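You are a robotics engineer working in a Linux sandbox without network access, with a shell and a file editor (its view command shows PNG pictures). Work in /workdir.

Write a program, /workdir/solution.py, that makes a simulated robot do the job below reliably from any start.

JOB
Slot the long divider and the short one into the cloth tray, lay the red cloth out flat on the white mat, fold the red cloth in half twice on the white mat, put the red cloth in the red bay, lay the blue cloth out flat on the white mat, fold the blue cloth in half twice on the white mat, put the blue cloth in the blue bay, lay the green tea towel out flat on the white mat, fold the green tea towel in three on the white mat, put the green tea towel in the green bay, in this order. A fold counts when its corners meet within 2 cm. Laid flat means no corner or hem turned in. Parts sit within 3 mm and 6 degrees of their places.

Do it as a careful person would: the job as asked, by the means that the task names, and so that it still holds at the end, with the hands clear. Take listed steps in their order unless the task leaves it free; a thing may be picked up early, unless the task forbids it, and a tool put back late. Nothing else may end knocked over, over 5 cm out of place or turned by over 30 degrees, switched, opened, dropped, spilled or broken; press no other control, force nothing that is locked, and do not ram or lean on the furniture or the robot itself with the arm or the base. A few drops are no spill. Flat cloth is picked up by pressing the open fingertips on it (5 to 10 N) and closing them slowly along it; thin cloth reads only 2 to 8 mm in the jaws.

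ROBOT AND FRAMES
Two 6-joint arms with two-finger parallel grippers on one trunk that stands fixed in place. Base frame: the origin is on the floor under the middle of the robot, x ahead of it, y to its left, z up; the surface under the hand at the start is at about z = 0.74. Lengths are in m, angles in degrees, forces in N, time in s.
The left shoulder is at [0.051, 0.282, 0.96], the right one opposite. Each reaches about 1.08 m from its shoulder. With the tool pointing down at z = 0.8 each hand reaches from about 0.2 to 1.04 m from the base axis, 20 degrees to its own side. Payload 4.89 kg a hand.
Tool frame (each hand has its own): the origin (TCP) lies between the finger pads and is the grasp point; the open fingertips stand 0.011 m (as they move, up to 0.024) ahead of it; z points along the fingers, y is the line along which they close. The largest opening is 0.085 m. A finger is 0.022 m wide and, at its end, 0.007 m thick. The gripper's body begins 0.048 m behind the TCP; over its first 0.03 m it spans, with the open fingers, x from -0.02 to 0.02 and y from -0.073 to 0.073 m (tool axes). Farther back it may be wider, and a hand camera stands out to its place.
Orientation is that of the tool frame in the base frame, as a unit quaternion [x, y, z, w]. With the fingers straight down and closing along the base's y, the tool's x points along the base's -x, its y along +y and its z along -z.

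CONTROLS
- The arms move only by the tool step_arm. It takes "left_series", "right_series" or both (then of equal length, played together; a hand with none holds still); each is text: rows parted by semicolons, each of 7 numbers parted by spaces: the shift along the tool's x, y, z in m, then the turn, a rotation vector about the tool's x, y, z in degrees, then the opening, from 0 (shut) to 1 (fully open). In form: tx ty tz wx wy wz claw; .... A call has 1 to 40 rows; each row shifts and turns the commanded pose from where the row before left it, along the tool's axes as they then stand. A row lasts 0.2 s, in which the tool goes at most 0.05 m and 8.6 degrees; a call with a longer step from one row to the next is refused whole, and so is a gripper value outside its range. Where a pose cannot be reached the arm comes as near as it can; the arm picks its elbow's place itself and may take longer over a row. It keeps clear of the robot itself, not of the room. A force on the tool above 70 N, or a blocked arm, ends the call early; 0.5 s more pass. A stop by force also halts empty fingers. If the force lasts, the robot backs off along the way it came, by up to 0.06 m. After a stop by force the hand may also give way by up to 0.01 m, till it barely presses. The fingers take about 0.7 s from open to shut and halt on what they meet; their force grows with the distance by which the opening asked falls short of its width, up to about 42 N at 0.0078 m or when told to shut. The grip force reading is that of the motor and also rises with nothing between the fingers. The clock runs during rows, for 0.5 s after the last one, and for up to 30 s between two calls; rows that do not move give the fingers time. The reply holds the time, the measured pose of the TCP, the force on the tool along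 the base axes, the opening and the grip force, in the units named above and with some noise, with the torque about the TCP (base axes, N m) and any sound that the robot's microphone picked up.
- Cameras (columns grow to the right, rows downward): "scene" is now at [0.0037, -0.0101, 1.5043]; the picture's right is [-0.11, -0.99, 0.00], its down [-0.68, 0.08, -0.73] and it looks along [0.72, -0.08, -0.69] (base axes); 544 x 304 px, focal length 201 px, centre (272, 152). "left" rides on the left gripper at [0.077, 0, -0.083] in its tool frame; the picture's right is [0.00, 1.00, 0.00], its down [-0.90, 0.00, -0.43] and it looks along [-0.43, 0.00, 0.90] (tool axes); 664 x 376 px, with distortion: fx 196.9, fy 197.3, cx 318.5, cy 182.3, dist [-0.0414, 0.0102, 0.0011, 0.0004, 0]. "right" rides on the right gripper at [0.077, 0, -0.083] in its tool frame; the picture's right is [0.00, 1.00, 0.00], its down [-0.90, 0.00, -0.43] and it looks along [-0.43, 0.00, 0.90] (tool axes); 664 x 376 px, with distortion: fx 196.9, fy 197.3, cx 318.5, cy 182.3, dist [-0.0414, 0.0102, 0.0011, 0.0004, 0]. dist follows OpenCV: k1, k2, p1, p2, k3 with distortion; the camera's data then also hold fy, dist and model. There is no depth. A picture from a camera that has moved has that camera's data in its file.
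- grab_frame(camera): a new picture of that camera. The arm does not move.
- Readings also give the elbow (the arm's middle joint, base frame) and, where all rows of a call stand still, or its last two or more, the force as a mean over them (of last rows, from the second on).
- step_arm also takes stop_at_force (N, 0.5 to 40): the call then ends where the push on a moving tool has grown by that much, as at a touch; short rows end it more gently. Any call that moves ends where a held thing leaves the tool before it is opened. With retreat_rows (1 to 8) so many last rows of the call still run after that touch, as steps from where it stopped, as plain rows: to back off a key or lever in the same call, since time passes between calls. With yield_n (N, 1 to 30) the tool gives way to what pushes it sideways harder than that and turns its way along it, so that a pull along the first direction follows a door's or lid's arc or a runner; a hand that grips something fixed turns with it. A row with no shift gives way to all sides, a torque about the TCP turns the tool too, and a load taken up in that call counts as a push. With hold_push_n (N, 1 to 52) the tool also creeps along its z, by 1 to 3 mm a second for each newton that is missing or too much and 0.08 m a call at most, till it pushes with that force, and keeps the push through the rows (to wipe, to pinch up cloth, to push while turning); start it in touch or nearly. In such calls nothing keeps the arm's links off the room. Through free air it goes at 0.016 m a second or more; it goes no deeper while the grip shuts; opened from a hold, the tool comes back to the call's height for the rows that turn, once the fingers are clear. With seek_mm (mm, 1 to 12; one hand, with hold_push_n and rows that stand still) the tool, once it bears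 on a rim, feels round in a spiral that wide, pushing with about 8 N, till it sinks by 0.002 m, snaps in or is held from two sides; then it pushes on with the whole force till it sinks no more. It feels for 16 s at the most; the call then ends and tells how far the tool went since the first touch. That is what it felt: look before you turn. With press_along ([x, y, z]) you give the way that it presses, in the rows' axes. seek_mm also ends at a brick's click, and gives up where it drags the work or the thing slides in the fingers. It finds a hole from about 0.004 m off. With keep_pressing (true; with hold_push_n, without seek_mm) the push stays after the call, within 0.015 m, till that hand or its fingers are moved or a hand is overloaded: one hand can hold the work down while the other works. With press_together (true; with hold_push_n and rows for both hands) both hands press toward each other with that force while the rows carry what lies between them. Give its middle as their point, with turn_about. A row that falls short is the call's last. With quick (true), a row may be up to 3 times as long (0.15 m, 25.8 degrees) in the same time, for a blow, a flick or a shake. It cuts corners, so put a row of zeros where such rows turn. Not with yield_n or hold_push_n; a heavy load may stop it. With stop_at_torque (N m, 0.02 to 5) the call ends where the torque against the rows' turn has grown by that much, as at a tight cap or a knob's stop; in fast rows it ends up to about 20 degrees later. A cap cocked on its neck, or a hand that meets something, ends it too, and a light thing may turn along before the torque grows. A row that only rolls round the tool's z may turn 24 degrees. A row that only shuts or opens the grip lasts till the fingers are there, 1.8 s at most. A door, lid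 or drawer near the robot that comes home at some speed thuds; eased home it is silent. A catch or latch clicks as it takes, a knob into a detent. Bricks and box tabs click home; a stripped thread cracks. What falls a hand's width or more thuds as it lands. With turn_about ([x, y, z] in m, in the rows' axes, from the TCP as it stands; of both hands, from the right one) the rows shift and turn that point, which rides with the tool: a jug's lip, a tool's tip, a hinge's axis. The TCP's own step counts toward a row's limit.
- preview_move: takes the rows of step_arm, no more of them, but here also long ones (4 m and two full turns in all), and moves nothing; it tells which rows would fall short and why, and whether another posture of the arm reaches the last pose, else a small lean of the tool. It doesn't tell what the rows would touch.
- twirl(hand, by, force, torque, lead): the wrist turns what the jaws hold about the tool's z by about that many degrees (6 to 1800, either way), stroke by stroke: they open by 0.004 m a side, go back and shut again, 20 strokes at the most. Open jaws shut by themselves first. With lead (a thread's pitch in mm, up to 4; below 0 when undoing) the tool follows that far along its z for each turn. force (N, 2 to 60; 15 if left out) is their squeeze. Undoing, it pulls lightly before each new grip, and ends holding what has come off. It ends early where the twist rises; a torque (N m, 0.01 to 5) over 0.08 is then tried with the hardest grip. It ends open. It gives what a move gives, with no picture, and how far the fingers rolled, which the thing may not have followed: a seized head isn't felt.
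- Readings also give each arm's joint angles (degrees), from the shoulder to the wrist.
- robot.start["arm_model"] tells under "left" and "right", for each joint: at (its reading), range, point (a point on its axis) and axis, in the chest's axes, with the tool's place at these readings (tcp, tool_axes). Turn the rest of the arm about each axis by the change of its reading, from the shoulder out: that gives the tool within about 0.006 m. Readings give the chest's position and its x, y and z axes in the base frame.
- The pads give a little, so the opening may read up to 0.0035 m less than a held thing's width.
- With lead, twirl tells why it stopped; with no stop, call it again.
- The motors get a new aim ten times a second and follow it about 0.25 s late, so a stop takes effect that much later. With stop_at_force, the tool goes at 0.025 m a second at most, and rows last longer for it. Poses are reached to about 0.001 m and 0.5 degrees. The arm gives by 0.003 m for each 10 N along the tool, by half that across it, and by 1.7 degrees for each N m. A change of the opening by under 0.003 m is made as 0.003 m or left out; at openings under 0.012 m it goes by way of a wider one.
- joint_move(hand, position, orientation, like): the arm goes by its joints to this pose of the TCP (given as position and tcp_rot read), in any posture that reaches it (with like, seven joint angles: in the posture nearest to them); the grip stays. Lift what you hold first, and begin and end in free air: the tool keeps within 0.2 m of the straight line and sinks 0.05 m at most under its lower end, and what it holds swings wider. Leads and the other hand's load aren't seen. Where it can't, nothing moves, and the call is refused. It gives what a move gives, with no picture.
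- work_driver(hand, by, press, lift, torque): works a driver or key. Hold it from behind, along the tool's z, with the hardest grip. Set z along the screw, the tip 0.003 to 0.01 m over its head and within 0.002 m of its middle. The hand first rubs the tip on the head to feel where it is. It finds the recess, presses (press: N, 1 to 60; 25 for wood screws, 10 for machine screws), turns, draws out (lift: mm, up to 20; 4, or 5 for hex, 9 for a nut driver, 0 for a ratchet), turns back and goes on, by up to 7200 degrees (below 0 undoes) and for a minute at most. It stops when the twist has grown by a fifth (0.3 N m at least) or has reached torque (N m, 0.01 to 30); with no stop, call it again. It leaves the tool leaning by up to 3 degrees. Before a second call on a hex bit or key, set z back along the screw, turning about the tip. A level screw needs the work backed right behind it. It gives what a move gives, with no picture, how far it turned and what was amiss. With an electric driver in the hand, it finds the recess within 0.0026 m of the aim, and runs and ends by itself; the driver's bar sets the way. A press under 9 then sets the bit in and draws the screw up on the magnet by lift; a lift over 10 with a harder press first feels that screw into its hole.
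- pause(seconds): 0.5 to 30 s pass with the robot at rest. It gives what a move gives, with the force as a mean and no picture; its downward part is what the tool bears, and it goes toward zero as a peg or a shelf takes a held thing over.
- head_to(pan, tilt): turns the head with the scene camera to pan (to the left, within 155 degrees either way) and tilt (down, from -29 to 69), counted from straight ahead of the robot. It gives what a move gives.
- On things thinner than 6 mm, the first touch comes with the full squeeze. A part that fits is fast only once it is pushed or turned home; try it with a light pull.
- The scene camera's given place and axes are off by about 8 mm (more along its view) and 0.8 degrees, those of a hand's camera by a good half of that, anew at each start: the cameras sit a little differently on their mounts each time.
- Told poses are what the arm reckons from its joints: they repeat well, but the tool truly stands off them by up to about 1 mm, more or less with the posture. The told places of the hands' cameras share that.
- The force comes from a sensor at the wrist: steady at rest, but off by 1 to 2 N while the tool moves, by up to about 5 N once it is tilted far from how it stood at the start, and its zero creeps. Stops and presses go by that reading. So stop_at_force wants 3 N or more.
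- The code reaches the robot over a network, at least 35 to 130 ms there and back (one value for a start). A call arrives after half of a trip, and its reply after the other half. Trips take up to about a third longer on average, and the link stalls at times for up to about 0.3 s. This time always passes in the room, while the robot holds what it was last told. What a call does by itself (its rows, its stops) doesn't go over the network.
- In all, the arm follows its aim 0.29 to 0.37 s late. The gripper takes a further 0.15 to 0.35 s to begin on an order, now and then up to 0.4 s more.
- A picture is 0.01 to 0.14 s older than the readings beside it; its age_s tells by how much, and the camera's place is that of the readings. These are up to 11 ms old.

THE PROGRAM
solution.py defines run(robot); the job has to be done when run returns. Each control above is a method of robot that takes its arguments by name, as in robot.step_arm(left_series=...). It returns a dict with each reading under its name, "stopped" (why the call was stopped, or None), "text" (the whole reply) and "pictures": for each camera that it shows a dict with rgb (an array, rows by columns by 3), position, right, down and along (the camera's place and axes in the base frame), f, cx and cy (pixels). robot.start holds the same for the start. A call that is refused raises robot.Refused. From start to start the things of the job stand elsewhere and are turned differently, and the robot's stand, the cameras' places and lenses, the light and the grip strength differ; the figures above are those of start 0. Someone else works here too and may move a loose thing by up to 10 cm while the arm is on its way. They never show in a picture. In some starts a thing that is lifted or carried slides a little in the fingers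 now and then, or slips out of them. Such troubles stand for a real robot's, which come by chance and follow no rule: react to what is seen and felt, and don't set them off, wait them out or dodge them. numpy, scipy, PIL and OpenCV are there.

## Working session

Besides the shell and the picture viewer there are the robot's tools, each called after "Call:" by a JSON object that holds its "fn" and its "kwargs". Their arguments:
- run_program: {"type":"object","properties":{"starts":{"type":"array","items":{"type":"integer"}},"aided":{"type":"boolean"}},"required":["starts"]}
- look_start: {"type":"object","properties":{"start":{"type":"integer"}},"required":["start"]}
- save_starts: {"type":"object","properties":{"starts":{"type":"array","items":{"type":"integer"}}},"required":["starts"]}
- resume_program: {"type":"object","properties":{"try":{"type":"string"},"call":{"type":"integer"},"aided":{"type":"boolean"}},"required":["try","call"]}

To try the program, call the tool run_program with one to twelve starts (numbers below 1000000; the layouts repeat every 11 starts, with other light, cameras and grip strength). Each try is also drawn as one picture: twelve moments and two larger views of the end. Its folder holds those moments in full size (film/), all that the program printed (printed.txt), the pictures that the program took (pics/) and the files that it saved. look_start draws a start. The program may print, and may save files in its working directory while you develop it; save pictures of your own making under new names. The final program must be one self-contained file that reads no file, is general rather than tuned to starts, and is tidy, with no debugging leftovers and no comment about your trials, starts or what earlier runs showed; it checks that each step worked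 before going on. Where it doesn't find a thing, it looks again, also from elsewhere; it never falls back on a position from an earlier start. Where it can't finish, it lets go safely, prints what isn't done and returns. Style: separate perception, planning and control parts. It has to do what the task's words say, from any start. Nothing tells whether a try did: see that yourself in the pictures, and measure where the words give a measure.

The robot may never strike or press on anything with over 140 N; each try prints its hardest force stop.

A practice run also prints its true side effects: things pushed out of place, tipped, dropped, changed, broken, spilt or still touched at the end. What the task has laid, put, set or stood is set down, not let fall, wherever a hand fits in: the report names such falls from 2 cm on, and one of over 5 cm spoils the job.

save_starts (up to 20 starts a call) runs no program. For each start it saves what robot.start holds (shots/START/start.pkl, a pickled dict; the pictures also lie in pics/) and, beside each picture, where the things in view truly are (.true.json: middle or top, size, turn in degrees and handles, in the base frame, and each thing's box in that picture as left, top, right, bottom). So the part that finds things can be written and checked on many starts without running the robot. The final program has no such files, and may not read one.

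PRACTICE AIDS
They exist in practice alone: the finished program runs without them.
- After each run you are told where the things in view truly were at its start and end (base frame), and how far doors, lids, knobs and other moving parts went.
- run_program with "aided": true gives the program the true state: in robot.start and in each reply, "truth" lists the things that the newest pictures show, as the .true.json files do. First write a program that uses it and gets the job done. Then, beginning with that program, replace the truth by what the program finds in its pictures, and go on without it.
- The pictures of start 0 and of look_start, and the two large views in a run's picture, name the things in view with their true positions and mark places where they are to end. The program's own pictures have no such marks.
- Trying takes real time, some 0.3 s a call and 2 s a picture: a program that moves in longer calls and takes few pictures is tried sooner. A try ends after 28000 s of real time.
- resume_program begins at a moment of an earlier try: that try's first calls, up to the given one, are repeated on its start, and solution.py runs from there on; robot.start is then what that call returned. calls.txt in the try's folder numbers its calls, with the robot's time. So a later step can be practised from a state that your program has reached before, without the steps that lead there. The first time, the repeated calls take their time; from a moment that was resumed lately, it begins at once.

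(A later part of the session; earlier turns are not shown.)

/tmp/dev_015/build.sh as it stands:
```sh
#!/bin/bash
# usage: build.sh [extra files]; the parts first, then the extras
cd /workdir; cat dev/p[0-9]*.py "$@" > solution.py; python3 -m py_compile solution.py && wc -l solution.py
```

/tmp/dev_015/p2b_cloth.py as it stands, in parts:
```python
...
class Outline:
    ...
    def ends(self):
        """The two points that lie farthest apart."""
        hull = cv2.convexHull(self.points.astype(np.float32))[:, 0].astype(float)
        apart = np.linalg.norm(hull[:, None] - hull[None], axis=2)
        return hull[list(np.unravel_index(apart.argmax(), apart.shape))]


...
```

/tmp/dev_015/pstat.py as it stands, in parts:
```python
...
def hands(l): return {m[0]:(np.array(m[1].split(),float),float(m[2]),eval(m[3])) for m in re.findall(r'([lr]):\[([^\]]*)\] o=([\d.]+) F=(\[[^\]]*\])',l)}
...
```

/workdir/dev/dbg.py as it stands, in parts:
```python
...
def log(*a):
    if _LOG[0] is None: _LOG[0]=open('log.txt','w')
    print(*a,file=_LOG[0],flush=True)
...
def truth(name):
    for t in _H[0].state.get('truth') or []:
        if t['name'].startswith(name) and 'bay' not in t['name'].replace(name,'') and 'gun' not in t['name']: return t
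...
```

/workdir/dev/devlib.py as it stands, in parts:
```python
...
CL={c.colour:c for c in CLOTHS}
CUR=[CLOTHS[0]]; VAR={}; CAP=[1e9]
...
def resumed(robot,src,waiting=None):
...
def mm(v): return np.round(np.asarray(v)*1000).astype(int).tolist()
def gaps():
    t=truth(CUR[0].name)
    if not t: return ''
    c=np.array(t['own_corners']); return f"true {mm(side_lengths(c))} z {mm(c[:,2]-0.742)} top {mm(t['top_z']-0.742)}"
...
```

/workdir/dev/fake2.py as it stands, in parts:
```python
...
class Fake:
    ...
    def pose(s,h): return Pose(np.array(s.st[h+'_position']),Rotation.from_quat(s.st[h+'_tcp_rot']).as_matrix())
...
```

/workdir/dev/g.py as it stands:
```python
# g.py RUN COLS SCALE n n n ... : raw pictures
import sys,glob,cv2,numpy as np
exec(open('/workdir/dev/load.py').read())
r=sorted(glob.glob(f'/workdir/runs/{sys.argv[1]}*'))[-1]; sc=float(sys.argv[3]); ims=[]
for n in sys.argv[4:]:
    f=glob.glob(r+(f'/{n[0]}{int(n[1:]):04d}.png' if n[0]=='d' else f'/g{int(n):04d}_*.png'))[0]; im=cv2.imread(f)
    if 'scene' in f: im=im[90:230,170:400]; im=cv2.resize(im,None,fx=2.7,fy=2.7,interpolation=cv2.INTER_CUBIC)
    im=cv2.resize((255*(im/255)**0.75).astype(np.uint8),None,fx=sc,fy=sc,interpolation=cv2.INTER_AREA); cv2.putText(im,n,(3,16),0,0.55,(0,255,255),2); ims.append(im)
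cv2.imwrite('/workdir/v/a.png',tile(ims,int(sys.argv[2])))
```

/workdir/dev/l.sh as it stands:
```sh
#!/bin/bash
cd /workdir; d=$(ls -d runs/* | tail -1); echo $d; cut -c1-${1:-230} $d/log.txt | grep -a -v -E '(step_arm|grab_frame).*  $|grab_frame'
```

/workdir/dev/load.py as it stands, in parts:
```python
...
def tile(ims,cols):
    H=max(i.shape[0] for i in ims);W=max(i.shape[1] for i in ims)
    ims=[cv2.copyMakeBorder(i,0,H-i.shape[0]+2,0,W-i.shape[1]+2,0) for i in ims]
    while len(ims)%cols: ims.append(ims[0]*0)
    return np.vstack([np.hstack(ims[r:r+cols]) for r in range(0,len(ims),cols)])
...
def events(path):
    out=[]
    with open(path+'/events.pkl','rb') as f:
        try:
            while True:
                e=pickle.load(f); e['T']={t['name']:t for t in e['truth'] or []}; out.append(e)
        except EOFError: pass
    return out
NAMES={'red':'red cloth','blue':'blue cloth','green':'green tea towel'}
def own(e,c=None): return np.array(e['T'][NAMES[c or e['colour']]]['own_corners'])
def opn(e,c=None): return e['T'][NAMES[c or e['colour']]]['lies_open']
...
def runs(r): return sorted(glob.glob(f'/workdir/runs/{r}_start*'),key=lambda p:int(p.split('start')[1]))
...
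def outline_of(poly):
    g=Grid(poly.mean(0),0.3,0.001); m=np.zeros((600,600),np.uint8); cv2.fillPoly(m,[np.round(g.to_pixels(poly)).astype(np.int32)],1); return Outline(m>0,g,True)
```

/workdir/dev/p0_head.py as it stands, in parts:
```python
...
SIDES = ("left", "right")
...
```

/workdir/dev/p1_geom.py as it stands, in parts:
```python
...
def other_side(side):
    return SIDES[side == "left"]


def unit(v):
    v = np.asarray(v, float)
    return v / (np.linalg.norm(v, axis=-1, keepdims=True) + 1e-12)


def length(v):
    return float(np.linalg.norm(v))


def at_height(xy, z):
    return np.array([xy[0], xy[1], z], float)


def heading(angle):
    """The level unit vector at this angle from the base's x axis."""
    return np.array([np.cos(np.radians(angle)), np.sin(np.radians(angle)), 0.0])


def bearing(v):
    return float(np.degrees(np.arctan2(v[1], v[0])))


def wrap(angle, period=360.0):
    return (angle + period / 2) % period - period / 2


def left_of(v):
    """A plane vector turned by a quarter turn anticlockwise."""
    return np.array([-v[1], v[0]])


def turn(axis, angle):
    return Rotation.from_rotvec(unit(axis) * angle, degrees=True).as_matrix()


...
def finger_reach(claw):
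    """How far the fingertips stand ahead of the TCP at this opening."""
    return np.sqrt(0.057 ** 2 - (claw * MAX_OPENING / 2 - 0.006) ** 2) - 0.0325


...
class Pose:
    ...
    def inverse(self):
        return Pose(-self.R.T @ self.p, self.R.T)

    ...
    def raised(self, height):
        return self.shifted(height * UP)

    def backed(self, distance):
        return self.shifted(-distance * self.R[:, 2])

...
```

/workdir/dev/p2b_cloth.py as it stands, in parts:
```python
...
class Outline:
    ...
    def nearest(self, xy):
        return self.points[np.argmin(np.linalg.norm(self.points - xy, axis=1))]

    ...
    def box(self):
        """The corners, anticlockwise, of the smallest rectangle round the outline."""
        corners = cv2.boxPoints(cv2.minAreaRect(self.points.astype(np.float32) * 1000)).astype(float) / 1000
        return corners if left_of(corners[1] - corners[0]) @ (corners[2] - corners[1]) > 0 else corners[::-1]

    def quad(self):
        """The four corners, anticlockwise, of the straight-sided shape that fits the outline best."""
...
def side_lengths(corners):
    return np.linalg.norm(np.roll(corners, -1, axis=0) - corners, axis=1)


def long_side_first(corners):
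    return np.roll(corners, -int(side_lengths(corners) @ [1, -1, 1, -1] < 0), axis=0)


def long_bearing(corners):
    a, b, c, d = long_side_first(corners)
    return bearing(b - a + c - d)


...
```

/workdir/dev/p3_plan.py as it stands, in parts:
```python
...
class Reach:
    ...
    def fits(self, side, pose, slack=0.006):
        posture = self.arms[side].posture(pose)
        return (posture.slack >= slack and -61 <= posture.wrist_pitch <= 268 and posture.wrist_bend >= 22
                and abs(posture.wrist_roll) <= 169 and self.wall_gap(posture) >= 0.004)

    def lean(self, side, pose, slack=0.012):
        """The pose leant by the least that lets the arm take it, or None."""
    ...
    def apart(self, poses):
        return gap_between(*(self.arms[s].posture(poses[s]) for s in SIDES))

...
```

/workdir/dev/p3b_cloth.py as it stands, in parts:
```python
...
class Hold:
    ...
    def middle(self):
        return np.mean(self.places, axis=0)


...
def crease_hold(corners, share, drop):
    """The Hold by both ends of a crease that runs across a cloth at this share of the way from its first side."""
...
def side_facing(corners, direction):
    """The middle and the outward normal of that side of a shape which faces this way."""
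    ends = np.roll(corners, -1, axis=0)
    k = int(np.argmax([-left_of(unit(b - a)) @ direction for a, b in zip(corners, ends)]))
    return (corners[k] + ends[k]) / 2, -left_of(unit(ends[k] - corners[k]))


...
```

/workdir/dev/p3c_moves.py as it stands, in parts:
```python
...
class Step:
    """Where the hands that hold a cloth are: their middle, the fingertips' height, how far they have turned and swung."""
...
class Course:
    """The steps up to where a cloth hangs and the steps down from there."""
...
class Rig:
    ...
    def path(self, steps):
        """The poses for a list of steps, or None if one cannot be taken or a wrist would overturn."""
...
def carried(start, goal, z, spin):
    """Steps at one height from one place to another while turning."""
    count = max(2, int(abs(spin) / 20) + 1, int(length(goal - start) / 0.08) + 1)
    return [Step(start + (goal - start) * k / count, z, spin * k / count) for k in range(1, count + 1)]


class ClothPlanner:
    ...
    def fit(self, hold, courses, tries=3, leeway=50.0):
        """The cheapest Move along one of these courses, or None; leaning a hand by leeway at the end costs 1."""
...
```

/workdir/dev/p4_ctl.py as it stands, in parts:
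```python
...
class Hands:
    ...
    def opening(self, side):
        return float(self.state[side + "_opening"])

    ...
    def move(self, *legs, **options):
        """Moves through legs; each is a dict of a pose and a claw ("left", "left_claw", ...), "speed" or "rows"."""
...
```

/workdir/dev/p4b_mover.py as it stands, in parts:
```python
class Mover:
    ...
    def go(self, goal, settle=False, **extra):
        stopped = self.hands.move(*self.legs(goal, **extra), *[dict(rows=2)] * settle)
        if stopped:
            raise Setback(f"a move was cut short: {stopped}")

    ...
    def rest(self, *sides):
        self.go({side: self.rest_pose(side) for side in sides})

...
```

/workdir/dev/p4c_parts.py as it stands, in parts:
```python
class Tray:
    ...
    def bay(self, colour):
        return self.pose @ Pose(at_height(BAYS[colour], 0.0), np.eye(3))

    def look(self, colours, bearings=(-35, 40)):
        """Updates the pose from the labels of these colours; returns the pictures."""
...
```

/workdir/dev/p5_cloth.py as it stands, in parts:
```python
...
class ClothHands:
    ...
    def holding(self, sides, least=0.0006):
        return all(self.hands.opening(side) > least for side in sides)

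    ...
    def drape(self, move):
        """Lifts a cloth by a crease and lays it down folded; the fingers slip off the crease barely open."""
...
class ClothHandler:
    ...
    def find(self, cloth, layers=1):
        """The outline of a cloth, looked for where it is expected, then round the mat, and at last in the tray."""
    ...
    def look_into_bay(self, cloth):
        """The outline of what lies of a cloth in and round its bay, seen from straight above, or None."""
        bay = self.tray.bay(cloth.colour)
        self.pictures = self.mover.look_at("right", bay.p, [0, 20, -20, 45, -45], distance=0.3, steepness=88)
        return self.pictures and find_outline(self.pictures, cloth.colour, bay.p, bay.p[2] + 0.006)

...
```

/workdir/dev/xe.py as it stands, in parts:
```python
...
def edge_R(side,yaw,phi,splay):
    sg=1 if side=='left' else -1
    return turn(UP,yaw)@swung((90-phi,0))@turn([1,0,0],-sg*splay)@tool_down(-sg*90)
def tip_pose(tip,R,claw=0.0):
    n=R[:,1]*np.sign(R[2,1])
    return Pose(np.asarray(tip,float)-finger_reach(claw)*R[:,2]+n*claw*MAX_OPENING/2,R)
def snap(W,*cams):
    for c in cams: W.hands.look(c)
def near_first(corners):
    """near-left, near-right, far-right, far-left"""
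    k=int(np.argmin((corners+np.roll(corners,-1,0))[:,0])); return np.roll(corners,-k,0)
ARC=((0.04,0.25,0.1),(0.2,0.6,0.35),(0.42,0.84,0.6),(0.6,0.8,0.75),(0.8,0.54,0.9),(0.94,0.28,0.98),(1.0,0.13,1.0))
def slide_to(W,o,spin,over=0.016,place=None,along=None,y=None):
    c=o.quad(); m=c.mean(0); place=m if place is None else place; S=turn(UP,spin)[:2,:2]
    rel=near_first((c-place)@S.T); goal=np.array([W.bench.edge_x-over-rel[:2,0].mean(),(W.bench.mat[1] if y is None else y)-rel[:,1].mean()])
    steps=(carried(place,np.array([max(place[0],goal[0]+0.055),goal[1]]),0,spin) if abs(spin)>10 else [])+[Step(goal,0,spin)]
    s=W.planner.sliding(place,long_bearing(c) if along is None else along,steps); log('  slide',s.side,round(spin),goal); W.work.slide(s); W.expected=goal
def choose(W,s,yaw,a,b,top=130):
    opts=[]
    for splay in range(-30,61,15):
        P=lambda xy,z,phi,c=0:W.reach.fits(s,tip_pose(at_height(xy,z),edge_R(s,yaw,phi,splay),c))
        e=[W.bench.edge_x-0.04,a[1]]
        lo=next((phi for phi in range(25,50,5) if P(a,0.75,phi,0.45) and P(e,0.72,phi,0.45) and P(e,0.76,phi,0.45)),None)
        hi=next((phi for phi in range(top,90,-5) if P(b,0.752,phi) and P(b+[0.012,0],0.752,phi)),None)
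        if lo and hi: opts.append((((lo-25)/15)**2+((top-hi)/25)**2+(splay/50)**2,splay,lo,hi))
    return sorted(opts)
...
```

```bash
cd /workdir; dev/l.sh 250 | grep -a -v slide
```

```text
runs/035_start7
[4] step_arm  2s t=396.0 l:[0.546 0.05  0.732] o=0.0 F=[1.0, 0.5, 3.1] stopped in row 11 (left hand): the force on the tool changed by as much as was asked; the commanded pose now lies on the row's line, as far along as the tool got 
edge [0.569 0.05  0.728] [1.  0.5 3.1]
  VIEW red 0.96 0.94 at [6, -11] box [246, 242] -87 true [224, 238, 224, 242] z [13, 16, 1, 6] top 16 T14
  VIEW red 0.94 0.92 at [-65, 1] box [246, 238] -88 true [222, 241, 217, 240] z [13, 7, -14, 7] top 15 T29
  TRY retreat 20 seen [14, 10] true [[-13, 8], [-4, -13]]
  GRIP 20 l o=2.1 depth 0 out 6 off 1 F 1 r o=2.1 depth -6 out 14 off -3 F -1
  VIEW red 0.93 0.92 at [-67, 0] box [243, 239] -88 true [219, 228, 210, 241] z [13, 4, -1, 6] top 15 T48
  VIEW red 0.94 0.94 at [-6, 0] box [245, 243] -88 true [217, 230, 221, 241] z [13, 10, 1, 7] top 15 T64
  VIEW red 0.93 0.93 at [-66, 2] box [248, 239] 1 true [221, 233, 217, 241] z [9, 5, 2, 7] top 15 T85
  TRY stroke 20 seen [19, 16] true [[-22, 10], [-6, 6]]
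  GRIP 44 l o=2.5 depth 14 out -2 off 2 F 5 r o=2.1 depth 5 out 3 off -0 F -0
  VIEW red 0.93 0.94 at [-67, 2] box [250, 239] 0 true [217, 235, 219, 238] z [10, 5, 2, 7] top 15 T105
  VIEW red 0.95 0.94 at [-3, 0] box [247, 240] 1 true [211, 233, 223, 236] z [13, 10, 1, 6] top 15 T123
  VIEW red 0.94 0.92 at [-67, 1] box [246, 236] 88 true [219, 232, 218, 236] z [0, 10, 1, 2] top 12 T145
  TRY zig 20 seen [5, 27] true [[0, 3], [-19, 1]]
  GRIP 68 l o=0.0 depth -1 out 14 off 3 F 0 r o=2.1 depth 25 out 16 off -1 F -2
  VIEW red 0.94 0.93 at [-67, 1] box [246, 237] 88 true [225, 232, 218, 239] z [-9, 10, 1, 2] top 12 T164
  VIEW red 0.82 0.82 at [-19, 4] box [244, 225] 87 true [167, 232, 220, 239] z [11, 9, 2, 6] top 24 T177
  VIEW red 0.81 0.81 at [-69, 3] box [249, 227] 1 true [151, 236, 225, 242] z [11, 7, -1, 4] top 22 T197
  TRY low 20 seen [16, 15] true [[-9, 0], [-9, 5]]
  GRIP 92 l o=2.1 depth 5 out 9 off 1 F 2 r o=2.9 depth 4 out 21 off -1 F 1
  VIEW red 0.82 0.81 at [-70, 2] box [247, 233] 3 true [152, 236, 236, 241] z [11, 7, -1, -2] top 23 T217
  VIEW red 0.84 0.83 at [-8, 0] box [248, 231] 4 true [157, 235, 235, 241] z [11, 8, 1, 2] top 23 T232
  VIEW red 0.78 0.77 at [-79, -3] box [244, 221] -81 true [137, 235, 223, 239] z [11, 7, -23, 2] top 23 T254
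  TRY stroke 25 seen [-9, 28] true [[28, 8], [-18, -22]]
  GRIP 116 l o=0.0 depth -21 out 25 off 15 F 0 r o=2.5 depth 12 out 2 off 0 F -1
  VIEW red 0.78 0.77 at [-79, -3] box [243, 220] -81 true [140, 234, 220, 239] z [11, 7, -24, 2] top 23 T273
  VIEW red 0.95 0.94 at [-23, -3] box [246, 240] -81 true [223, 232, 231, 240] z [11, 10, 1, 2] top 13 T287
  VIEW red 0.84 0.83 at [-65, 14] box [243, 230] -3 true [164, 236, 234, 240] z [-5, 0, 1, 3] top 21 T306
  TRY retreat 25 seen [20, 22] true [[-22, -4], [-20, 1]]
  GRIP 140 l o=2.1 depth 17 out 11 off 1 F 1 r o=2.1 depth 11 out 0 off -1 F -2
  VIEW red 0.85 0.83 at [-65, 14] box [243, 232] -3 true [166, 234, 237, 239] z [-9, -5, 1, 3] top 22 T326
  VIEW red 0.84 0.83 at [0, 2] box [246, 233] -4 true [159, 235, 238, 241] z [10, 9, 1, 1] top 21 T341
  VIEW red 0.92 0.90 at [-73, 3] box [246, 238] -83 true [219, 234, 217, 243] z [6, 9, 1, -33] top 16 T361
  TRY low 25 seen [18, 16] true [[-20, -32], [-7, 7]]
  GRIP 164 l o=2.9 depth -6 out -1 off -7 F 1 r o=2.1 depth 8 out 18 off 1 F 1
  VIEW red 0.92 0.91 at [-73, 1] box [247, 239] -83 true [219, 234, 198, 238] z [8, 9, 1, -16] top 16 T382
  VIEW red 0.84 0.82 at [-20, 2] box [245, 228] -83 true [164, 233, 227, 242] z [12, 9, 1, 2] top 23 T399
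  VIEW red 0.82 0.80 at [-73, 4] box [247, 232] 0 true [142, 234, 233, 246] z [11, 7, -1, -2] top 19 T418
  TRY zig 25 seen [9, 24] true [[-6, 0], [-17, -1]]
  GRIP 189 l o=1.5 depth 4 out 7 off 0 F 1 r o=2.1 depth 14 out 13 off 0 F -1
real 431.32326579093933
```

```bash
cd /workdir; cat > /tmp/z.py <<'E'
import sys,glob,cv2,numpy as np
exec(open('/workdir/dev/load.py').read())
r=sorted(glob.glob(f'/workdir/runs/{sys.argv[1]}*'))[-1]; ims=[]
for n in sys.argv[2:]:
    f=glob.glob(r+f'/g{int(n):04d}_*.png')[0]; im=cv2.imread(f)[150:330,260:380]
    im=cv2.resize((255*(im/255)**0.7).astype(np.uint8),None,fx=1.7,fy=1.7,interpolation=cv2.INTER_CUBIC); cv2.putText(im,n,(3,16),0,0.55,(0,255,255),2); ims.append(im)
cv2.imwrite('/workdir/v/a.png',tile(ims,6))
E
python3 /tmp/z.py 035 19 20 43 44 67 68 91 92 116 139 140 163 164 188 189
```

```text
(no output)
```

View /workdir/v/a.png

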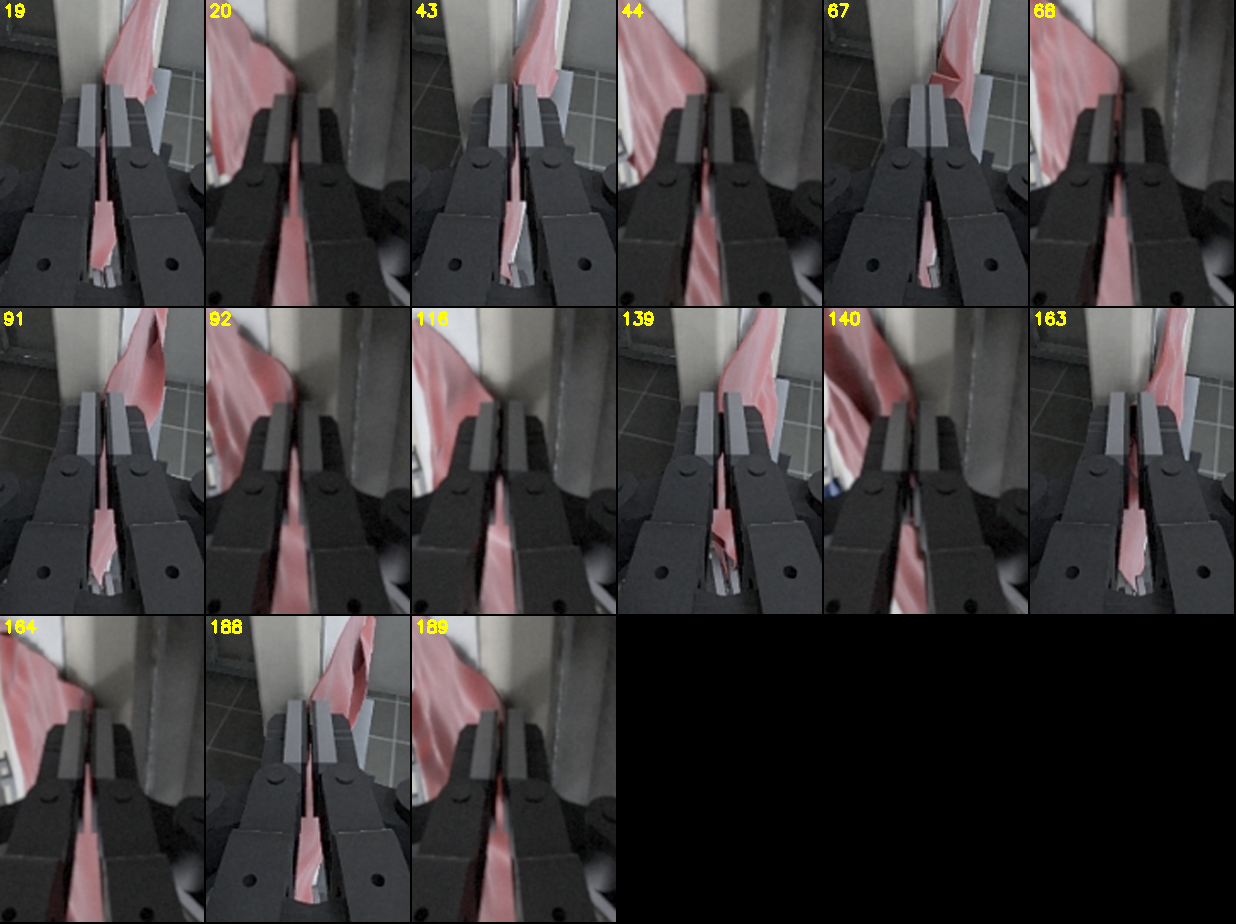

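```bash
cd /workdir; cat > /tmp/t12.py <<'E'
exec(open('/workdir/dev/load.py').read())
rows=[]; f1=[]
for r in runs('031'):
    E=events(r); cnt={c:np.zeros((4,2)) for c in NAMES}; flat=None
    for i,e in enumerate(E):
        if e['ev']=='plan' and e['what']=='lift':
            c=own(e)
            for p in e['places']:
                d=np.linalg.norm(c[:,:2]-p,axis=1); cnt[e['colour']][:,int(e['kind']=='corner')]+=d<0.04
        if e['ev']=='view': V=e
        if e['ev']=='flat':
            c=own(e); o=outline_of(V['points']); q=o.quad(); flat=e
            fl=[]
            for k in range(4):
                j=np.argmin(np.linalg.norm(q-c[k,:2],axis=1)); ret=length(q[j]-c[k,:2]); seen=length(q[j]-o.nearest(q[j]))
                rows.append((*cnt[e['colour']][k],1000*(c[k,2]-0.742),1000*ret,1000*seen)); fl.append((round(1000*(c[k,2]-0.742)),round(1000*ret)))
            if e['colour']!='green':
                n=next((x for x in E[i:] if x['ev']=='view'),None)
                if n and 0.44<opn(n)<0.53:
                    c2=own(n); o=outline_of(n['points']); q=o.box(); s=''
                    for k in range(4):
                        j=np.argmin(np.linalg.norm(q-c2[k,:2],axis=1)); u=unit(q[(j+1)%4]-q[j]); v=unit(q[j-1]-q[j]); 
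                        if length(q[(j+1)%4]-q[j])<0.18: u,v=v,u
                        d=(c2[k,:2]-q[j])*1000; s+=f' | z{fl[k][0]:2d} r{fl[k][1]:2d} -> {d@u:3.0f} {d@v:3.0f} z{1000*(c2[k,2]-0.742):2.0f}'
                    print(r[-2:],n['n'],s)
A=np.array(rows)
for lab,m in (('never',A[:,0]+A[:,1]==0),('hem1',(A[:,0]==1)&(A[:,1]==0)),('corner only',(A[:,0]==0)&(A[:,1]>0)),('2-3',(A[:,0]+A[:,1]>=2)&(A[:,0]+A[:,1]<=3)),('4+',A[:,0]+A[:,1]>=4)):
    print(lab,m.sum(),'z',np.percentile(A[m,2],[25,50,75,90]),'retract',np.percentile(A[m,3],[25,50,75,90]),'seen',np.percentile(A[m,4],[25,50,75,90]))
print(np.corrcoef(A[:,3],A[:,4])[0,1])
E
python3 /tmp/t12.py
```

```text
t0 216  | z12 r11 ->   1  16 z20 | z 1 r 5 ->  10   4 z10 | z 3 r 4 ->   1   6 z 2 | z 7 r 2 ->   9   3 z10
t0 379  | z10 r12 ->  -1   9 z 1 | z13 r 7 ->   9  10 z16 | z11 r 7 ->   2  14 z14 | z 1 r 4 ->   9   8 z13
t0 518  | z 3 r 6 ->   3   6 z10 | z 1 r 5 ->  10  15 z13 | z 1 r 6 ->   1  28 z 9 | z12 r 9 ->   4  13 z16
t0 599  | z 1 r 4 ->   3   0 z 1 | z 1 r 7 ->  10   8 z 2 | z 1 r 4 ->  -1  25 z 8 | z 2 r 1 ->  15  -4 z 1
t2 349  | z 2 r 4 ->   2  11 z11 | z 1 r 5 ->   8   5 z18 | z22 r18 ->   7  17 z24 | z 1 r 2 ->   4   4 z 7
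t2 430  | z15 r 8 ->   4  10 z18 | z 1 r 6 ->   3  10 z 1 | z 7 r 2 ->   2   5 z 4 | z13 r 7 ->   3  18 z21
t2 534  | z12 r 4 ->   6   9 z16 | z20 r 9 ->   9  14 z 1 | z 9 r 2 ->   5  15 z 1 | z16 r 4 ->   5  17 z21
t2 637  | z 1 r 5 ->   5  12 z 1 | z 1 r16 ->  17  16 z 4 | z10 r 7 ->  -4   8 z 6 | z 3 r 7 ->  17   8 z 6
t3 301  | z10 r 2 ->   1   4 z 1 | z 1 r19 ->  16  17 z 7 | z14 r10 ->   2  13 z19 | z13 r 3 ->   7   4 z 1
t3 524  | z 1 r 5 ->   2  25 z10 | z12 r12 ->   2  22 z 2 | z 5 r 9 ->  -2   8 z 7 | z 1 r 1 ->   3  13 z 1
t4 246  | z 1 r 6 ->   2   2 z 8 | z 3 r 2 ->   6  24 z11 | z 2 r 5 ->  -2  23 z12 | z 2 r 6 ->   5   9 z 5
t4 458  | z 5 r 3 ->  -3   4 z 4 | z12 r16 ->  14  18 z 1 | z12 r 2 ->  10   5 z22 | z 5 r 4 ->   9  10 z 4
t4 512  | z16 r 4 ->  10   1 z 1 | z 1 r 5 ->   6   0 z 2 | z 2 r 4 ->   1   6 z 1 | z 1 r 2 ->  -1  19 z 2
t5 191  | z12 r 6 ->  -0  11 z 2 | z17 r 5 ->  27  40 z 1 | z 2 r 3 ->   0   4 z 1 | z 3 r 5 ->   7   8 z 9
t5 419  | z 7 r 3 ->  -2   9 z 1 | z 6 r 5 ->  -1   3 z11 | z 1 r 2 ->   1   2 z14 | z 1 r 4 ->   5   7 z 8
t7 187  | z13 r11 ->  -0  13 z15 | z16 r 7 ->   8   8 z 1 | z 1 r 7 ->  -0  15 z16 | z 6 r 7 ->   8  12 z14
t7 292  | z 9 r 1 ->   9   1 z 1 | z16 r 6 ->  25  33 z 1 | z 1 r 2 ->   3   4 z 1 | z 1 r 7 ->  28  29 z 2
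t7 408  | z17 r 5 ->  15   5 z16 | z13 r 4 ->   5  18 z25 | z 1 r 1 ->   4  17 z14 | z 2 r10 ->   1  44 z 7
t7 647  | z18 r 9 ->  12  12 z27 | z16 r11 ->  17  15 z28 | z 1 r 3 ->   3  18 z15 | z 1 r 3 ->   5  25 z10
t8 249  | z 1 r 9 ->   2   9 z 5 | z12 r 4 ->  -2   5 z 1 | z 5 r 4 ->   3  10 z 2 | z 1 r 3 ->   2   2 z 7
t8 388  | z12 r 3 ->   0   5 z 1 | z 1 r 1 ->   8   4 z12 | z 5 r 4 ->   5   6 z16 | z 1 r 5 ->   3   3 z 5
t9 214  | z 1 r 1 ->   2   5 z 1 | z 5 r 1 ->   5  11 z 1 | z 1 r 1 ->   1   8 z 4 | z 1 r10 ->   8   5 z 3
t9 286  | z 2 r 3 ->   4   6 z 2 | z 1 r 4 ->   8   1 z 2 | z 1 r 3 ->  -0   5 z 1 | z11 r 7 ->  22  14 z 1
10 232  | z 1 r 2 ->  -1   0 z 1 | z 2 r 4 ->   8   5 z 1 | z 3 r 6 ->  -1   8 z 8 | z 2 r 2 ->   5   1 z 2
10 367  | z11 r 6 ->   9   6 z14 | z 8 r 5 ->  -2  20 z 3 | z19 r 3 ->  15   0 z 7 | z 1 r 0 ->   4   6 z 4
18 197  | z 6 r 8 ->  -4   4 z 2 | z 6 r 7 ->   9   3 z14 | z 4 r 0 ->  -3   5 z 8 | z 1 r 3 ->   2   7 z 1
18 427  | z 1 r 5 ->  -1  15 z 5 | z 3 r12 ->  21   5 z11 | z 7 r 3 ->   1   4 z10 | z 1 r 7 ->  16   1 z 3
18 533  | z 1 r 5 ->   2   1 z 2 | z 1 r 1 ->   1   3 z 1 | z13 r 2 ->   0  26 z 1 | z17 r 7 ->   8   6 z21
19 220  | z 7 r 3 ->  -1   7 z 1 | z 1 r 3 ->   1   3 z 1 | z 1 r 4 ->  -1   2 z 3 | z 3 r 4 ->   0   4 z 1
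20 301  | z 4 r 5 ->  -2  11 z 6 | z 5 r 6 ->   9   2 z13 | z 4 r 7 ->  -0   5 z 6 | z 2 r 3 ->   4   1 z 1
20 530  | z 7 r10 ->   2   6 z11 | z13 r 6 ->  18   6 z28 | z 1 r 2 ->   4   3 z 3 | z13 r 9 ->  12  18 z 1
never 12 z [ 1.    2.5   7.25 12.8 ] retract [3.455 4.43  6.193 6.628] seen [3.087 4.263 5.645 7.986]
hem1 23 z [ 1.   1.   9.5 12. ] retract [ 2.348  4.046  6.471 10.418] seen [3.444 5.606 6.458 9.235]
corner only 10 z [ 1.25  2.    6.75 17.2 ] retract [2.641 3.671 6.429 8.266] seen [1.486 2.731 5.069 6.935]
2-3 63 z [ 1.   4.  12.  14.8] retract [3.518 4.789 7.209 9.649] seen [3.774 5.562 7.293 9.784]
4+ 64 z [ 1.    5.   11.25 14.4 ] retract [ 3.836  5.594  8.537 12.529] seen [ 3.501  6.293  8.572 10.369]
0.5847437225676425
```

```bash
cd /workdir; python3 - <<'E'
s=open('dev/xe.py').read()
s=s[:s.index('def choose(')]+'''def choose(W,s,yaw,y,b,top=130):
    opts=[]
    for splay in range(-30,61,15):
        P=lambda xy,z,phi,c=0:W.reach.fits(s,tip_pose(at_height(xy,z),edge_R(s,yaw,phi,splay),c))
        a,e=[W.bench.edge_x,y],[W.bench.edge_x-0.045,y]
        lo=next((phi for phi in range(10,50,5) if P(a,0.745,phi,0.5) and P(e,0.715,phi,0.5) and P(e,0.76,phi,0.5)),None)
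        hi=top if b is None else next((phi for phi in range(top,90,-5) if P(b,0.752,phi) and P(b+[0.012,0],0.752,phi)),None)
        if lo and hi: opts.append((((lo-10)/20)**2+((top-hi)/25)**2+(splay/50)**2,splay,lo,hi))
    return sorted(opts)
def tip_x(W,R): return W.bench.edge_x-0.002-0.011*abs(R[0,0])
def in_jaws(W,s):
    l=W.hands.pose(s).inverse()@np.array(truth(CUR[0].name)['own_corners'])-[0,0,finger_reach(0)]
    return [mm(v*[1,1,-1]) for v in l if length(v)<0.08]
def scoop(W,ys,Rs,back,c=0.5,pics=()):
    H,M=W.hands,W.mover; S=list(ys)
    if len(S)==1: M.rest(other_side(*S))
    def at(dx,z,claw=c,**k): return dict({s:tip_pose([tip_x(W,Rs[s])+dx,ys[s],0.74+z],Rs[s],claw) for s in S},**{s+'_claw':claw for s in S},**k)
    M.go({s:tip_pose([tip_x(W,Rs[s])-0.03,ys[s],0.83],turn([0,1,0],25)@Rs[s],c) for s in S},**{s+'_claw':c for s in S})
    H.move(at(-0.045,0.02),at(-0.04,-0.024),at(0,-0.024,speed=0.1),dict(rows=1)); snap(W,*pics)
    assert max(length(H.pose(s).p-at(0,-0.024)[s].p) for s in S)<0.003
    H.move(at(-back,-0.008,speed=0.05),at(-back,0.001,speed=0.05),at(-back,0.003,0.0,rows=6),dict(rows=3)); snap(W,*S)
    log('  GRIP',_N[0],*[f'{s[0]} o={H.opening(s)*1000:.1f} {in_jaws(W,s)}' for s in S])
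    assert W.work.holding(S)
def edge_fold(W,o,sides,top=130,short=0.0,back=0.003,inset=0.018,pics=(),w1=0.5):
    H=W.hands; c=near_first(o.quad()); ahead=unit(c[2]+c[3]-c[0]-c[1]); yaw=bearing(ahead); A={}; B={}; O={}
    for s in sides:
        w=inset/length(c[1]-c[0]); w=w1 if len(sides)==1 else w if s=='left' else 1-w
        A[s],B[s]=c[0]+w*(c[1]-c[0]),c[3]+w*(c[2]-c[3]); O[s]=choose(W,s,yaw,A[s][1],B[s]-0.015*ahead,top)
    def R(s,k): _,sp,lo,hi=pickd[s]; return edge_R(s,yaw,lo+k*(hi-lo),sp)
    def poses(u,h,k): return {s:tip_pose(at_height(tips[s]+u*(ends[s]-tips[s]),0.742+h*length(ends[s]-tips[s])/2),R(s,k)) for s in sides}
    for both in sorted(itertools.product(*O.values()),key=lambda b:sum(x[0] for x in b)):
        pickd=dict(zip(sides,both)); depth={s:tip_x(W,R(s,0))-back-A[s][0] for s in sides}
        tips={s:A[s]+depth[s]*ahead for s in sides}; ends={s:B[s]-(depth[s]+short)*ahead for s in sides}; path=[poses(*a) for a in ARC]
        low=[{s:tip_pose([W.bench.edge_x-0.05,tips[s][1],z],R(s,0),0.5) for s in sides} for z in (0.715,0.76)]
        if len(sides)==1 or min(W.reach.apart(p) for p in path+low)>0.025: break
    log('  picked',{s:v[1:] for s,v in pickd.items()},'depth',mm(list(depth.values())))
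    scoop(W,{s:tips[s][1] for s in sides},{s:R(s,0) for s in sides},back,pics=pics)
    last=path[-1]
    if pics:
        H.move(*[dict(p,speed=0.1) for p in path[:3]]); snap(W,*pics); path=path[3:]
    r=H.move(*[dict(p,speed=0.1) for p in path],dict(rows=2))
    snap(W,*(pics or sides[:1])); log('  arc',r,*[f'{s[0]} o={H.opening(s)*1000:.1f} {in_jaws(W,s)}' for s in sides])
    d=at_height(ahead,0); out={}
    for s in sides:
        tip=last[s]@[0,0,finger_reach(0)]+(depth[s]+0.015)*d
        out[s]=next(p for k in np.arange(1,0,-0.04) if W.reach.fits(s,p:=tip_pose(tip,R(s,k))))
    H.move({s+'_claw':0.17 for s in sides},dict(rows=1),dict(out,speed=0.08),{s:W.reach.lean(s,out[s].raised(0.06)) for s in sides})
def strip_fold(W,o,C,dip=0.035):
    P=W.planner; c=near_first(o.quad()); hold=crease_hold(c,0.5,side_lengths(c)[1::2].mean()/2-0.016); z=W.bench.mat_z; hang=hold.drop; ahead=hold.outward
    end=np.array([0.76,hold.middle[1]]); start=end-ahead*(end[0]-W.bench.edge_x+0.03)/ahead[0]; run=length(end-start); cs=[]
    for roll in (50,35):
        rise=[Step(hold.middle,z+hang+0.025)]+carried(hold.middle,start,z+hang+0.025,0.0)
        fall=[Step(start+ahead*r,z+h,0.0,-ahead*roll*k) for r,h,k in ((0,hang-dip,0.1),(0.06,hang-dip-0.01,0.5),(run-0.05,0.03,0.9),(run,0.008,1))]
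        cs.append(Course((50-roll)/15,rise,fall))
    W.work.drape(P.fit(hold,cs,tries=8)); W.expected=end-0.06*ahead
def edge_stow(W,o,C,w=0.5,back=0.003,pics=(),phi=55):
    H=W.hands; s='right'; c=near_first(o.quad()); ahead=unit(c[2]+c[3]-c[0]-c[1]); yaw=bearing(ahead); bay=W.tray.bay(C.colour); L=side_lengths(c)[1::2].mean()
    a=c[0]+w*(c[1]-c[0]); _,sp,lo,_=choose(W,s,yaw,a[1],None)[0]; R0=edge_R(s,yaw,lo,sp); depth=tip_x(W,R0)-back-a[0]; hang=L-depth
    log('  stow',sp,lo,mm(depth))
    scoop(W,{s:a[1]},{s:R0},back,pics=pics)
    by=bearing(bay.R[:,0]); d=heading(by)[:2]; end=bay.p[:2]-d*(L/2-depth+0.004)-left_of(d)*(w-0.5)*length(c[1]-c[0]); z=bay.p[2]
    def P(xy,h,phi,yaw=by):
        p=tip_pose(at_height(xy,z+h),edge_R(s,yaw,phi,sp)); W.reach.fits(s,p) or log('  unfit',xy,h,phi); return {s:p,'speed':0.12}
    t=np.array([tip_x(W,R0),a[1]])
    H.move(P(t+ahead*0.01,0.04,lo+15,yaw),P(t+ahead*0.04,0.11,phi,yaw),P(t+ahead*0.06,hang+0.06,phi,yaw),P(end+d*0.085,hang+0.06,phi),dict(rows=2)); snap(W,'scene',s); log('  hang',in_jaws(W,s),mm(np.array(truth(C.name)['own_corners'])-H.pose(s)@[0,0,finger_reach(0)]))
    H.move(P(end+d*0.085,hang,phi),P(end+d*0.05,hang*0.7,phi),P(end+d*0.012,0.035,phi),P(end,0.018,phi),dict(rows=2)); snap(W,'scene',s); log(gaps())
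    H.move({s+'_claw':0.17},dict(rows=1),{s:H.pose(s).backed(0.03),'speed':0.06},{s:H.pose(s).backed(0.04).raised(0.08)})
def corners_log(W,o,tag):
    c=np.array(truth(CUR[0].name)['own_corners']); d=c[:,None]-c[None]; D2=np.linalg.norm(d[...,:2],axis=2); D3=np.linalg.norm(d,axis=2); q=o.box(); s=''
    for p in c:
        j=np.argmin(np.linalg.norm(q-p[:2],axis=1)); u=unit(q[(j+1)%4]-q[j]); v=unit(q[j-1]-q[j])
        if abs(u[0])<0.7: u,v=v,u
        s+=f' [{(p[:2]-q[j])@u*1000:.0f} {(p[:2]-q[j])@v*1000:.0f} z{1000*(p[2]-0.742):.0f}]'
    m=D2<0.11; log('  RES',tag,_N[0],'max2',mm(D2[m].max()),'max3',mm(D3[m].max()),s,'box',mm(side_lengths(long_side_first(q))[:2]))
'''
open('dev/xe.py','w').write(s)
E
cat > dev/x19.py <<'E'
SRC='031_start7'
def run(robot):
    W=resumed(robot,SRC); C=CL['red']; W.expected=W.bench.mat
    try:
        W.mover.rest('left'); W.tray.look(['red','blue','green'])
        o=W.find(C); strip_fold(W,o,C)
        o=W.find(C,2); corners_log(W,o,'f1'); q=o.quad(); e,f=side_facing(q,np.array([1,0]))
        slide_to(W,o,wrap(-long_bearing(q),180),over=0.024,place=e-0.045*f)
        o=W.find(C,2); corners_log(W,o,'turn'); edge_fold(W,o,SIDES,pics=['left'])
        o=W.find(C,4); corners_log(W,o,'f2'); q=o.quad()
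        slide_to(W,o,wrap(-long_bearing(q),90),over=0.024,along=0)
        o=W.find(C,4); corners_log(W,o,'slid'); edge_stow(W,o,C); corners_log(W,W.look_into_bay(C),'bay')
    except Exception: log(traceback.format_exc())
    log('real',time.time()-_T0)
E
dev/build.sh dev/dbg.py dev/devlib.py dev/xe.py dev/x19.py; grep -n "def bay" -A8 dev/p4c_parts.py; grep -n "def look" -A22 dev/p4c_parts.py | head -40
```

```text
2785 solution.py
10:    def bay(self, colour):
11-        return self.pose @ Pose(at_height(BAYS[colour], 0.0), np.eye(3))
12-
13-    def look(self, colours, bearings=(-35, 40)):
14-        """Updates the pose from the labels of these colours; returns the pictures."""
15-        pictures = []
16-        for yaw, distance in [(yaw, 0.24) for yaw in bearings] + [(0, 0.36), (70, 0.3), (-70, 0.3)]:
17-            pictures += self.mover.look_at("right", self.pose.p, [yaw, yaw - 15, yaw + 15], distance=distance, steepness=72)
18-            pose = len(pictures) >= len(bearings) and find_tray(pictures, self.pose, colours)
13:    def look(self, colours, bearings=(-35, 40)):
14-        """Updates the pose from the labels of these colours; returns the pictures."""
15-        pictures = []
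16-        for yaw, distance in [(yaw, 0.24) for yaw in bearings] + [(0, 0.36), (70, 0.3), (-70, 0.3)]:
17-            pictures += self.mover.look_at("right", self.pose.p, [yaw, yaw - 15, yaw + 15], distance=distance, steepness=72)
18-            pose = len(pictures) >= len(bearings) and find_tray(pictures, self.pose, colours)
19-            if pose:
20-                self.pose = pose
21-                return pictures
22-        raise Setback("the tray was not found")
23-
24-
25-class DividerHandler:
26-    """Finds the dividers, picks them up, passes them to the right hand and slots them into the tray."""
27-
28-    def __init__(self, hands, mover, bench, tray):
29-        self.hands, self.mover, self.bench, self.tray = hands, mover, bench, tray
30-        self.reach = mover.reach
31-        self.planner = DividerPlanner(self.reach, bench)
32-        self.grip = None            # how the divider in work is held
33-        self.last_seen = {}         # where each divider was when a hand last had it
34-        self.pictures = []          # the newest close pictures of a divider that is in no hand
35-        self.draws = 0              # how often a lying divider has been drawn aside; -1 after a grip on it has failed
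--
40:    def look_at_face(self, side, pose, askew=0.0, **how):
41-        facing = wrap(bearing(pose.R[:, 0]) + 90, 180)
42-        return self.mover.look_at(side, pose.p, [facing + askew + k for k in (0, 15, -15, 30, -30, 50, -50)], **how)
43-
44-    def search(self, divider, middle, lying):
45-        """The pose of a divider near a place, seen first from afar and then from close by, or None."""
46-        side = SIDES[bool(lying and middle[1] < self.bench.mat[1] + 0.05)]
47-        self.mover.rest(other_side(side))
48-        pictures = [p for yaw in (-25, 20) for p in self.mover.look_at(side, middle, [yaw, yaw - 20, yaw + 20], distance=0.4,
49-                                                                       steepness=65 if lying else 50)]
50-        tried = []
51-        for rough, _ in pictures and find_divider(pictures, divider, middle, 0.25, lying):
52-            if all(length((rough.p - place)[:2]) > 0.05 for place in tried):
53-                tried.append(rough.p)
54-                close = self.look_at_face(side, rough, 20, steepness=42) + self.look_at_face(side, rough, -20, steepness=80 if lying else 66)
55-                for pose, sure in close and find_divider(close, divider, rough.p, 0.12, lying):
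```

Call:
{"fn": "resume_program", "kwargs": {"try": "031_start7", "call": 179, "aided": true}}

```text
start 7: the program ran to its end; ended at 503 s after 60 calls; force stops 0; side effects: none; picture: runs/036_start7/film.png
truly, at the start (base frame, m): long divider middle [1.073, 0.195, 0.765], turned 78.0 degrees; short divider middle [0.93, 0.202, 0.771], turned -92.0 degrees; red cloth middle [0.732, 0.199, 0.759], its own corners [[0.698, 0.301, 0.741], [0.682, 0.187, 0.745], [0.708, 0.09, 0.743], [0.753, 0.208, 0.795]], 26% lying open; white mat top [0.74, -0.08, 0.742], turned -90.0 degrees; red bay top [0.692, -0.37, 0.744], turned -90.0 degrees; blue cloth middle [0.834, 0.211, 0.757], its own corners [[0.847, 0.188, 0.741], [0.799, 0.135, 0.75], [0.885, 0.243, 0.766], [0.883, 0.247, 0.741]], 18% lying open; blue bay top [0.692, -0.53, 0.744], turned -90.0 degrees; green tea towel middle [0.708, 0.374, 0.757], its own corners [[0.766, 0.448, 0.751], [0.744, 0.371, 0.741], [0.686, 0.29, 0.748], [0.659, 0.414, 0.741]], 21% lying open; green bay top [0.851, -0.45, 0.744], turned -90.0 degrees
truly, at the end (base frame, m): long divider middle [0.773, -0.448, 0.769], turned -90.0 degrees; short divider middle [0.691, -0.448, 0.769], turned 0.0 degrees; red cloth middle [0.679, -0.373, 0.752], its own corners [[0.738, -0.435, 0.769], [0.732, -0.432, 0.751], [0.725, -0.423, 0.745], [0.714, -0.421, 0.751]], 26% lying open; white mat top [0.74, -0.08, 0.742], turned -90.0 degrees; red bay top [0.691, -0.368, 0.744], turned -90.0 degrees; blue cloth middle [0.834, 0.211, 0.757], its own corners [[0.847, 0.188, 0.741], [0.799, 0.135, 0.75], [0.886, 0.243, 0.765], [0.883, 0.248, 0.741]], 18% lying open; blue bay top [0.691, -0.528, 0.744], turned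 -90.0 degrees; green tea towel middle [0.708, 0.374, 0.757], its own corners [[0.766, 0.448, 0.751], [0.744, 0.371, 0.741], [0.687, 0.29, 0.745], [0.659, 0.414, 0.741]], 21% lying open; green bay top [0.85, -0.448, 0.744], turned -90.0 degrees; cloth tray middle [0.769, -0.448, 0.757], turned -90.0 degrees; red tape gun middle [0.764, 0.554, 0.769], turned 10.0 degrees
```

```bash
cd /workdir; dev/l.sh 250
```

```text
runs/036_start7
  VIEW red 0.96 0.95 at [6, -10] box [246, 244] -87 true [224, 238, 224, 242] z [13, 16, 1, 6] top 16 T11
  PLAN fold crease ['left', 'right'] cost 0.26 pitch [10, 0] end [ 0.76  -0.091] 0 [-50, -1]
    pinch crease {'l': 2.5, 'r': 2.5} 
[13] step_arm  4s t=416.1 l:[0.774 0.021 0.805] o=0.0123 F=[-2.0, -1.6, -2.5] r:[ 0.776 -0.192  0.794] o=0.0123 F=[0.4, 1.0, -0.1] right hand out of reach, approached as far as the arm can: row 4 (row 4: joint 3 at its end (1 is at the shoulder); sho
  VIEW red 0.5 0.49 at [-45, -13] box [252, 123] -90 true [27, 235, 10, 243] z [1, 21, 13, 12] top 21 T47
  RES f1 16 max2 18 max3 27  [4 -0 z1] [11 17 z21] [7 0 z13] [12 9 z12] box [252, 123]
  slide right 89 [ 0.668 -0.065]
  VIEW red 0.49 0.48 at [-66, 1] box [251, 121] -1 true [31, 240, 9, 239] z [-20, 10, 13, 12] top 18 T69
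  RES turn 24 max2 9 max3 31  [2 0 z-20] [7 5 z10] [4 5 z13] [12 8 z12] box [251, 121]
  picked {'left': (45, 15, 130), 'right': (0, 15, 115)} depth [6, 15]
  GRIP 30 l o=2.9 [] r o=2.9 [[20, 0, 23], [16, 0, 14]]
  arc None l o=2.5 [] r o=2.5 [[20, 0, 25], [16, 0, 12], [17, -23, 1], [20, -16, -4]]
  VIEW red 0.26 0.26 at [18, 6] box [128, 125] -8 true [14, 4, 8, 19] z [18, 5, 3, 3] top 18 T114
  RES f2 38 max2 11 max3 19  [3 2 z18] [7 4 z5] [6 1 z3] [14 -1 z3] box [128, 125]
  slide right 7 [ 0.611 -0.08 ]
  VIEW red 0.25 0.26 at [-130, 1] box [128, 125] -1 true [15, 3, 9, 19] z [19, 5, 3, 3] top 19 T134
  RES slid 46 max2 10 max3 19  [3 1 z19] [6 4 z5] [5 2 z3] [13 -1 z3] box [128, 125]
  stow 0 10 20
  GRIP 51 r o=4.4 []
  hang [] [[16, -52, -103], [5, -49, -104], [-2, -40, -108], [-12, -44, -101]]
true [20, 12, 12, 35] z [27, 9, 3, 8] top 40
  BAY red True at [-11, -2] box [133, 130] -5 area 1.09 true [19, 13, 13, 33] z [27, 9, 3, 9] top 27 tray err [1, 0]
  RES bay 60 max2 28 max3 33  [5 6 z27] [12 8 z9] [20 16 z3] [31 17 z9] box [133, 130]
real 180.89673900604248
```

```bash
cd /workdir; python3 dev/g.py 036 3 0.62 d16 d24 d38 29 30 32 51 53 54 56 57 60; ls runs/036_start7 | grep png | tr '\n' ' '
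```

```text
d0008.png d0016.png d0024.png d0038.png d0046.png d0060.png film.png g0003_right.png g0005_right.png g0007_left.png g0008_right.png g0015_left.png g0016_right.png g0023_left.png g0024_right.png g0027_left.png g0029_left.png g0030_right.png g0032_left.png g0034_left.png g0037_left.png g0038_right.png g0045_left.png g0046_right.png g0051_right.png g0053_scene.png g0054_right.png g0056_scene.png g0057_right.png g0060_right.png 
```

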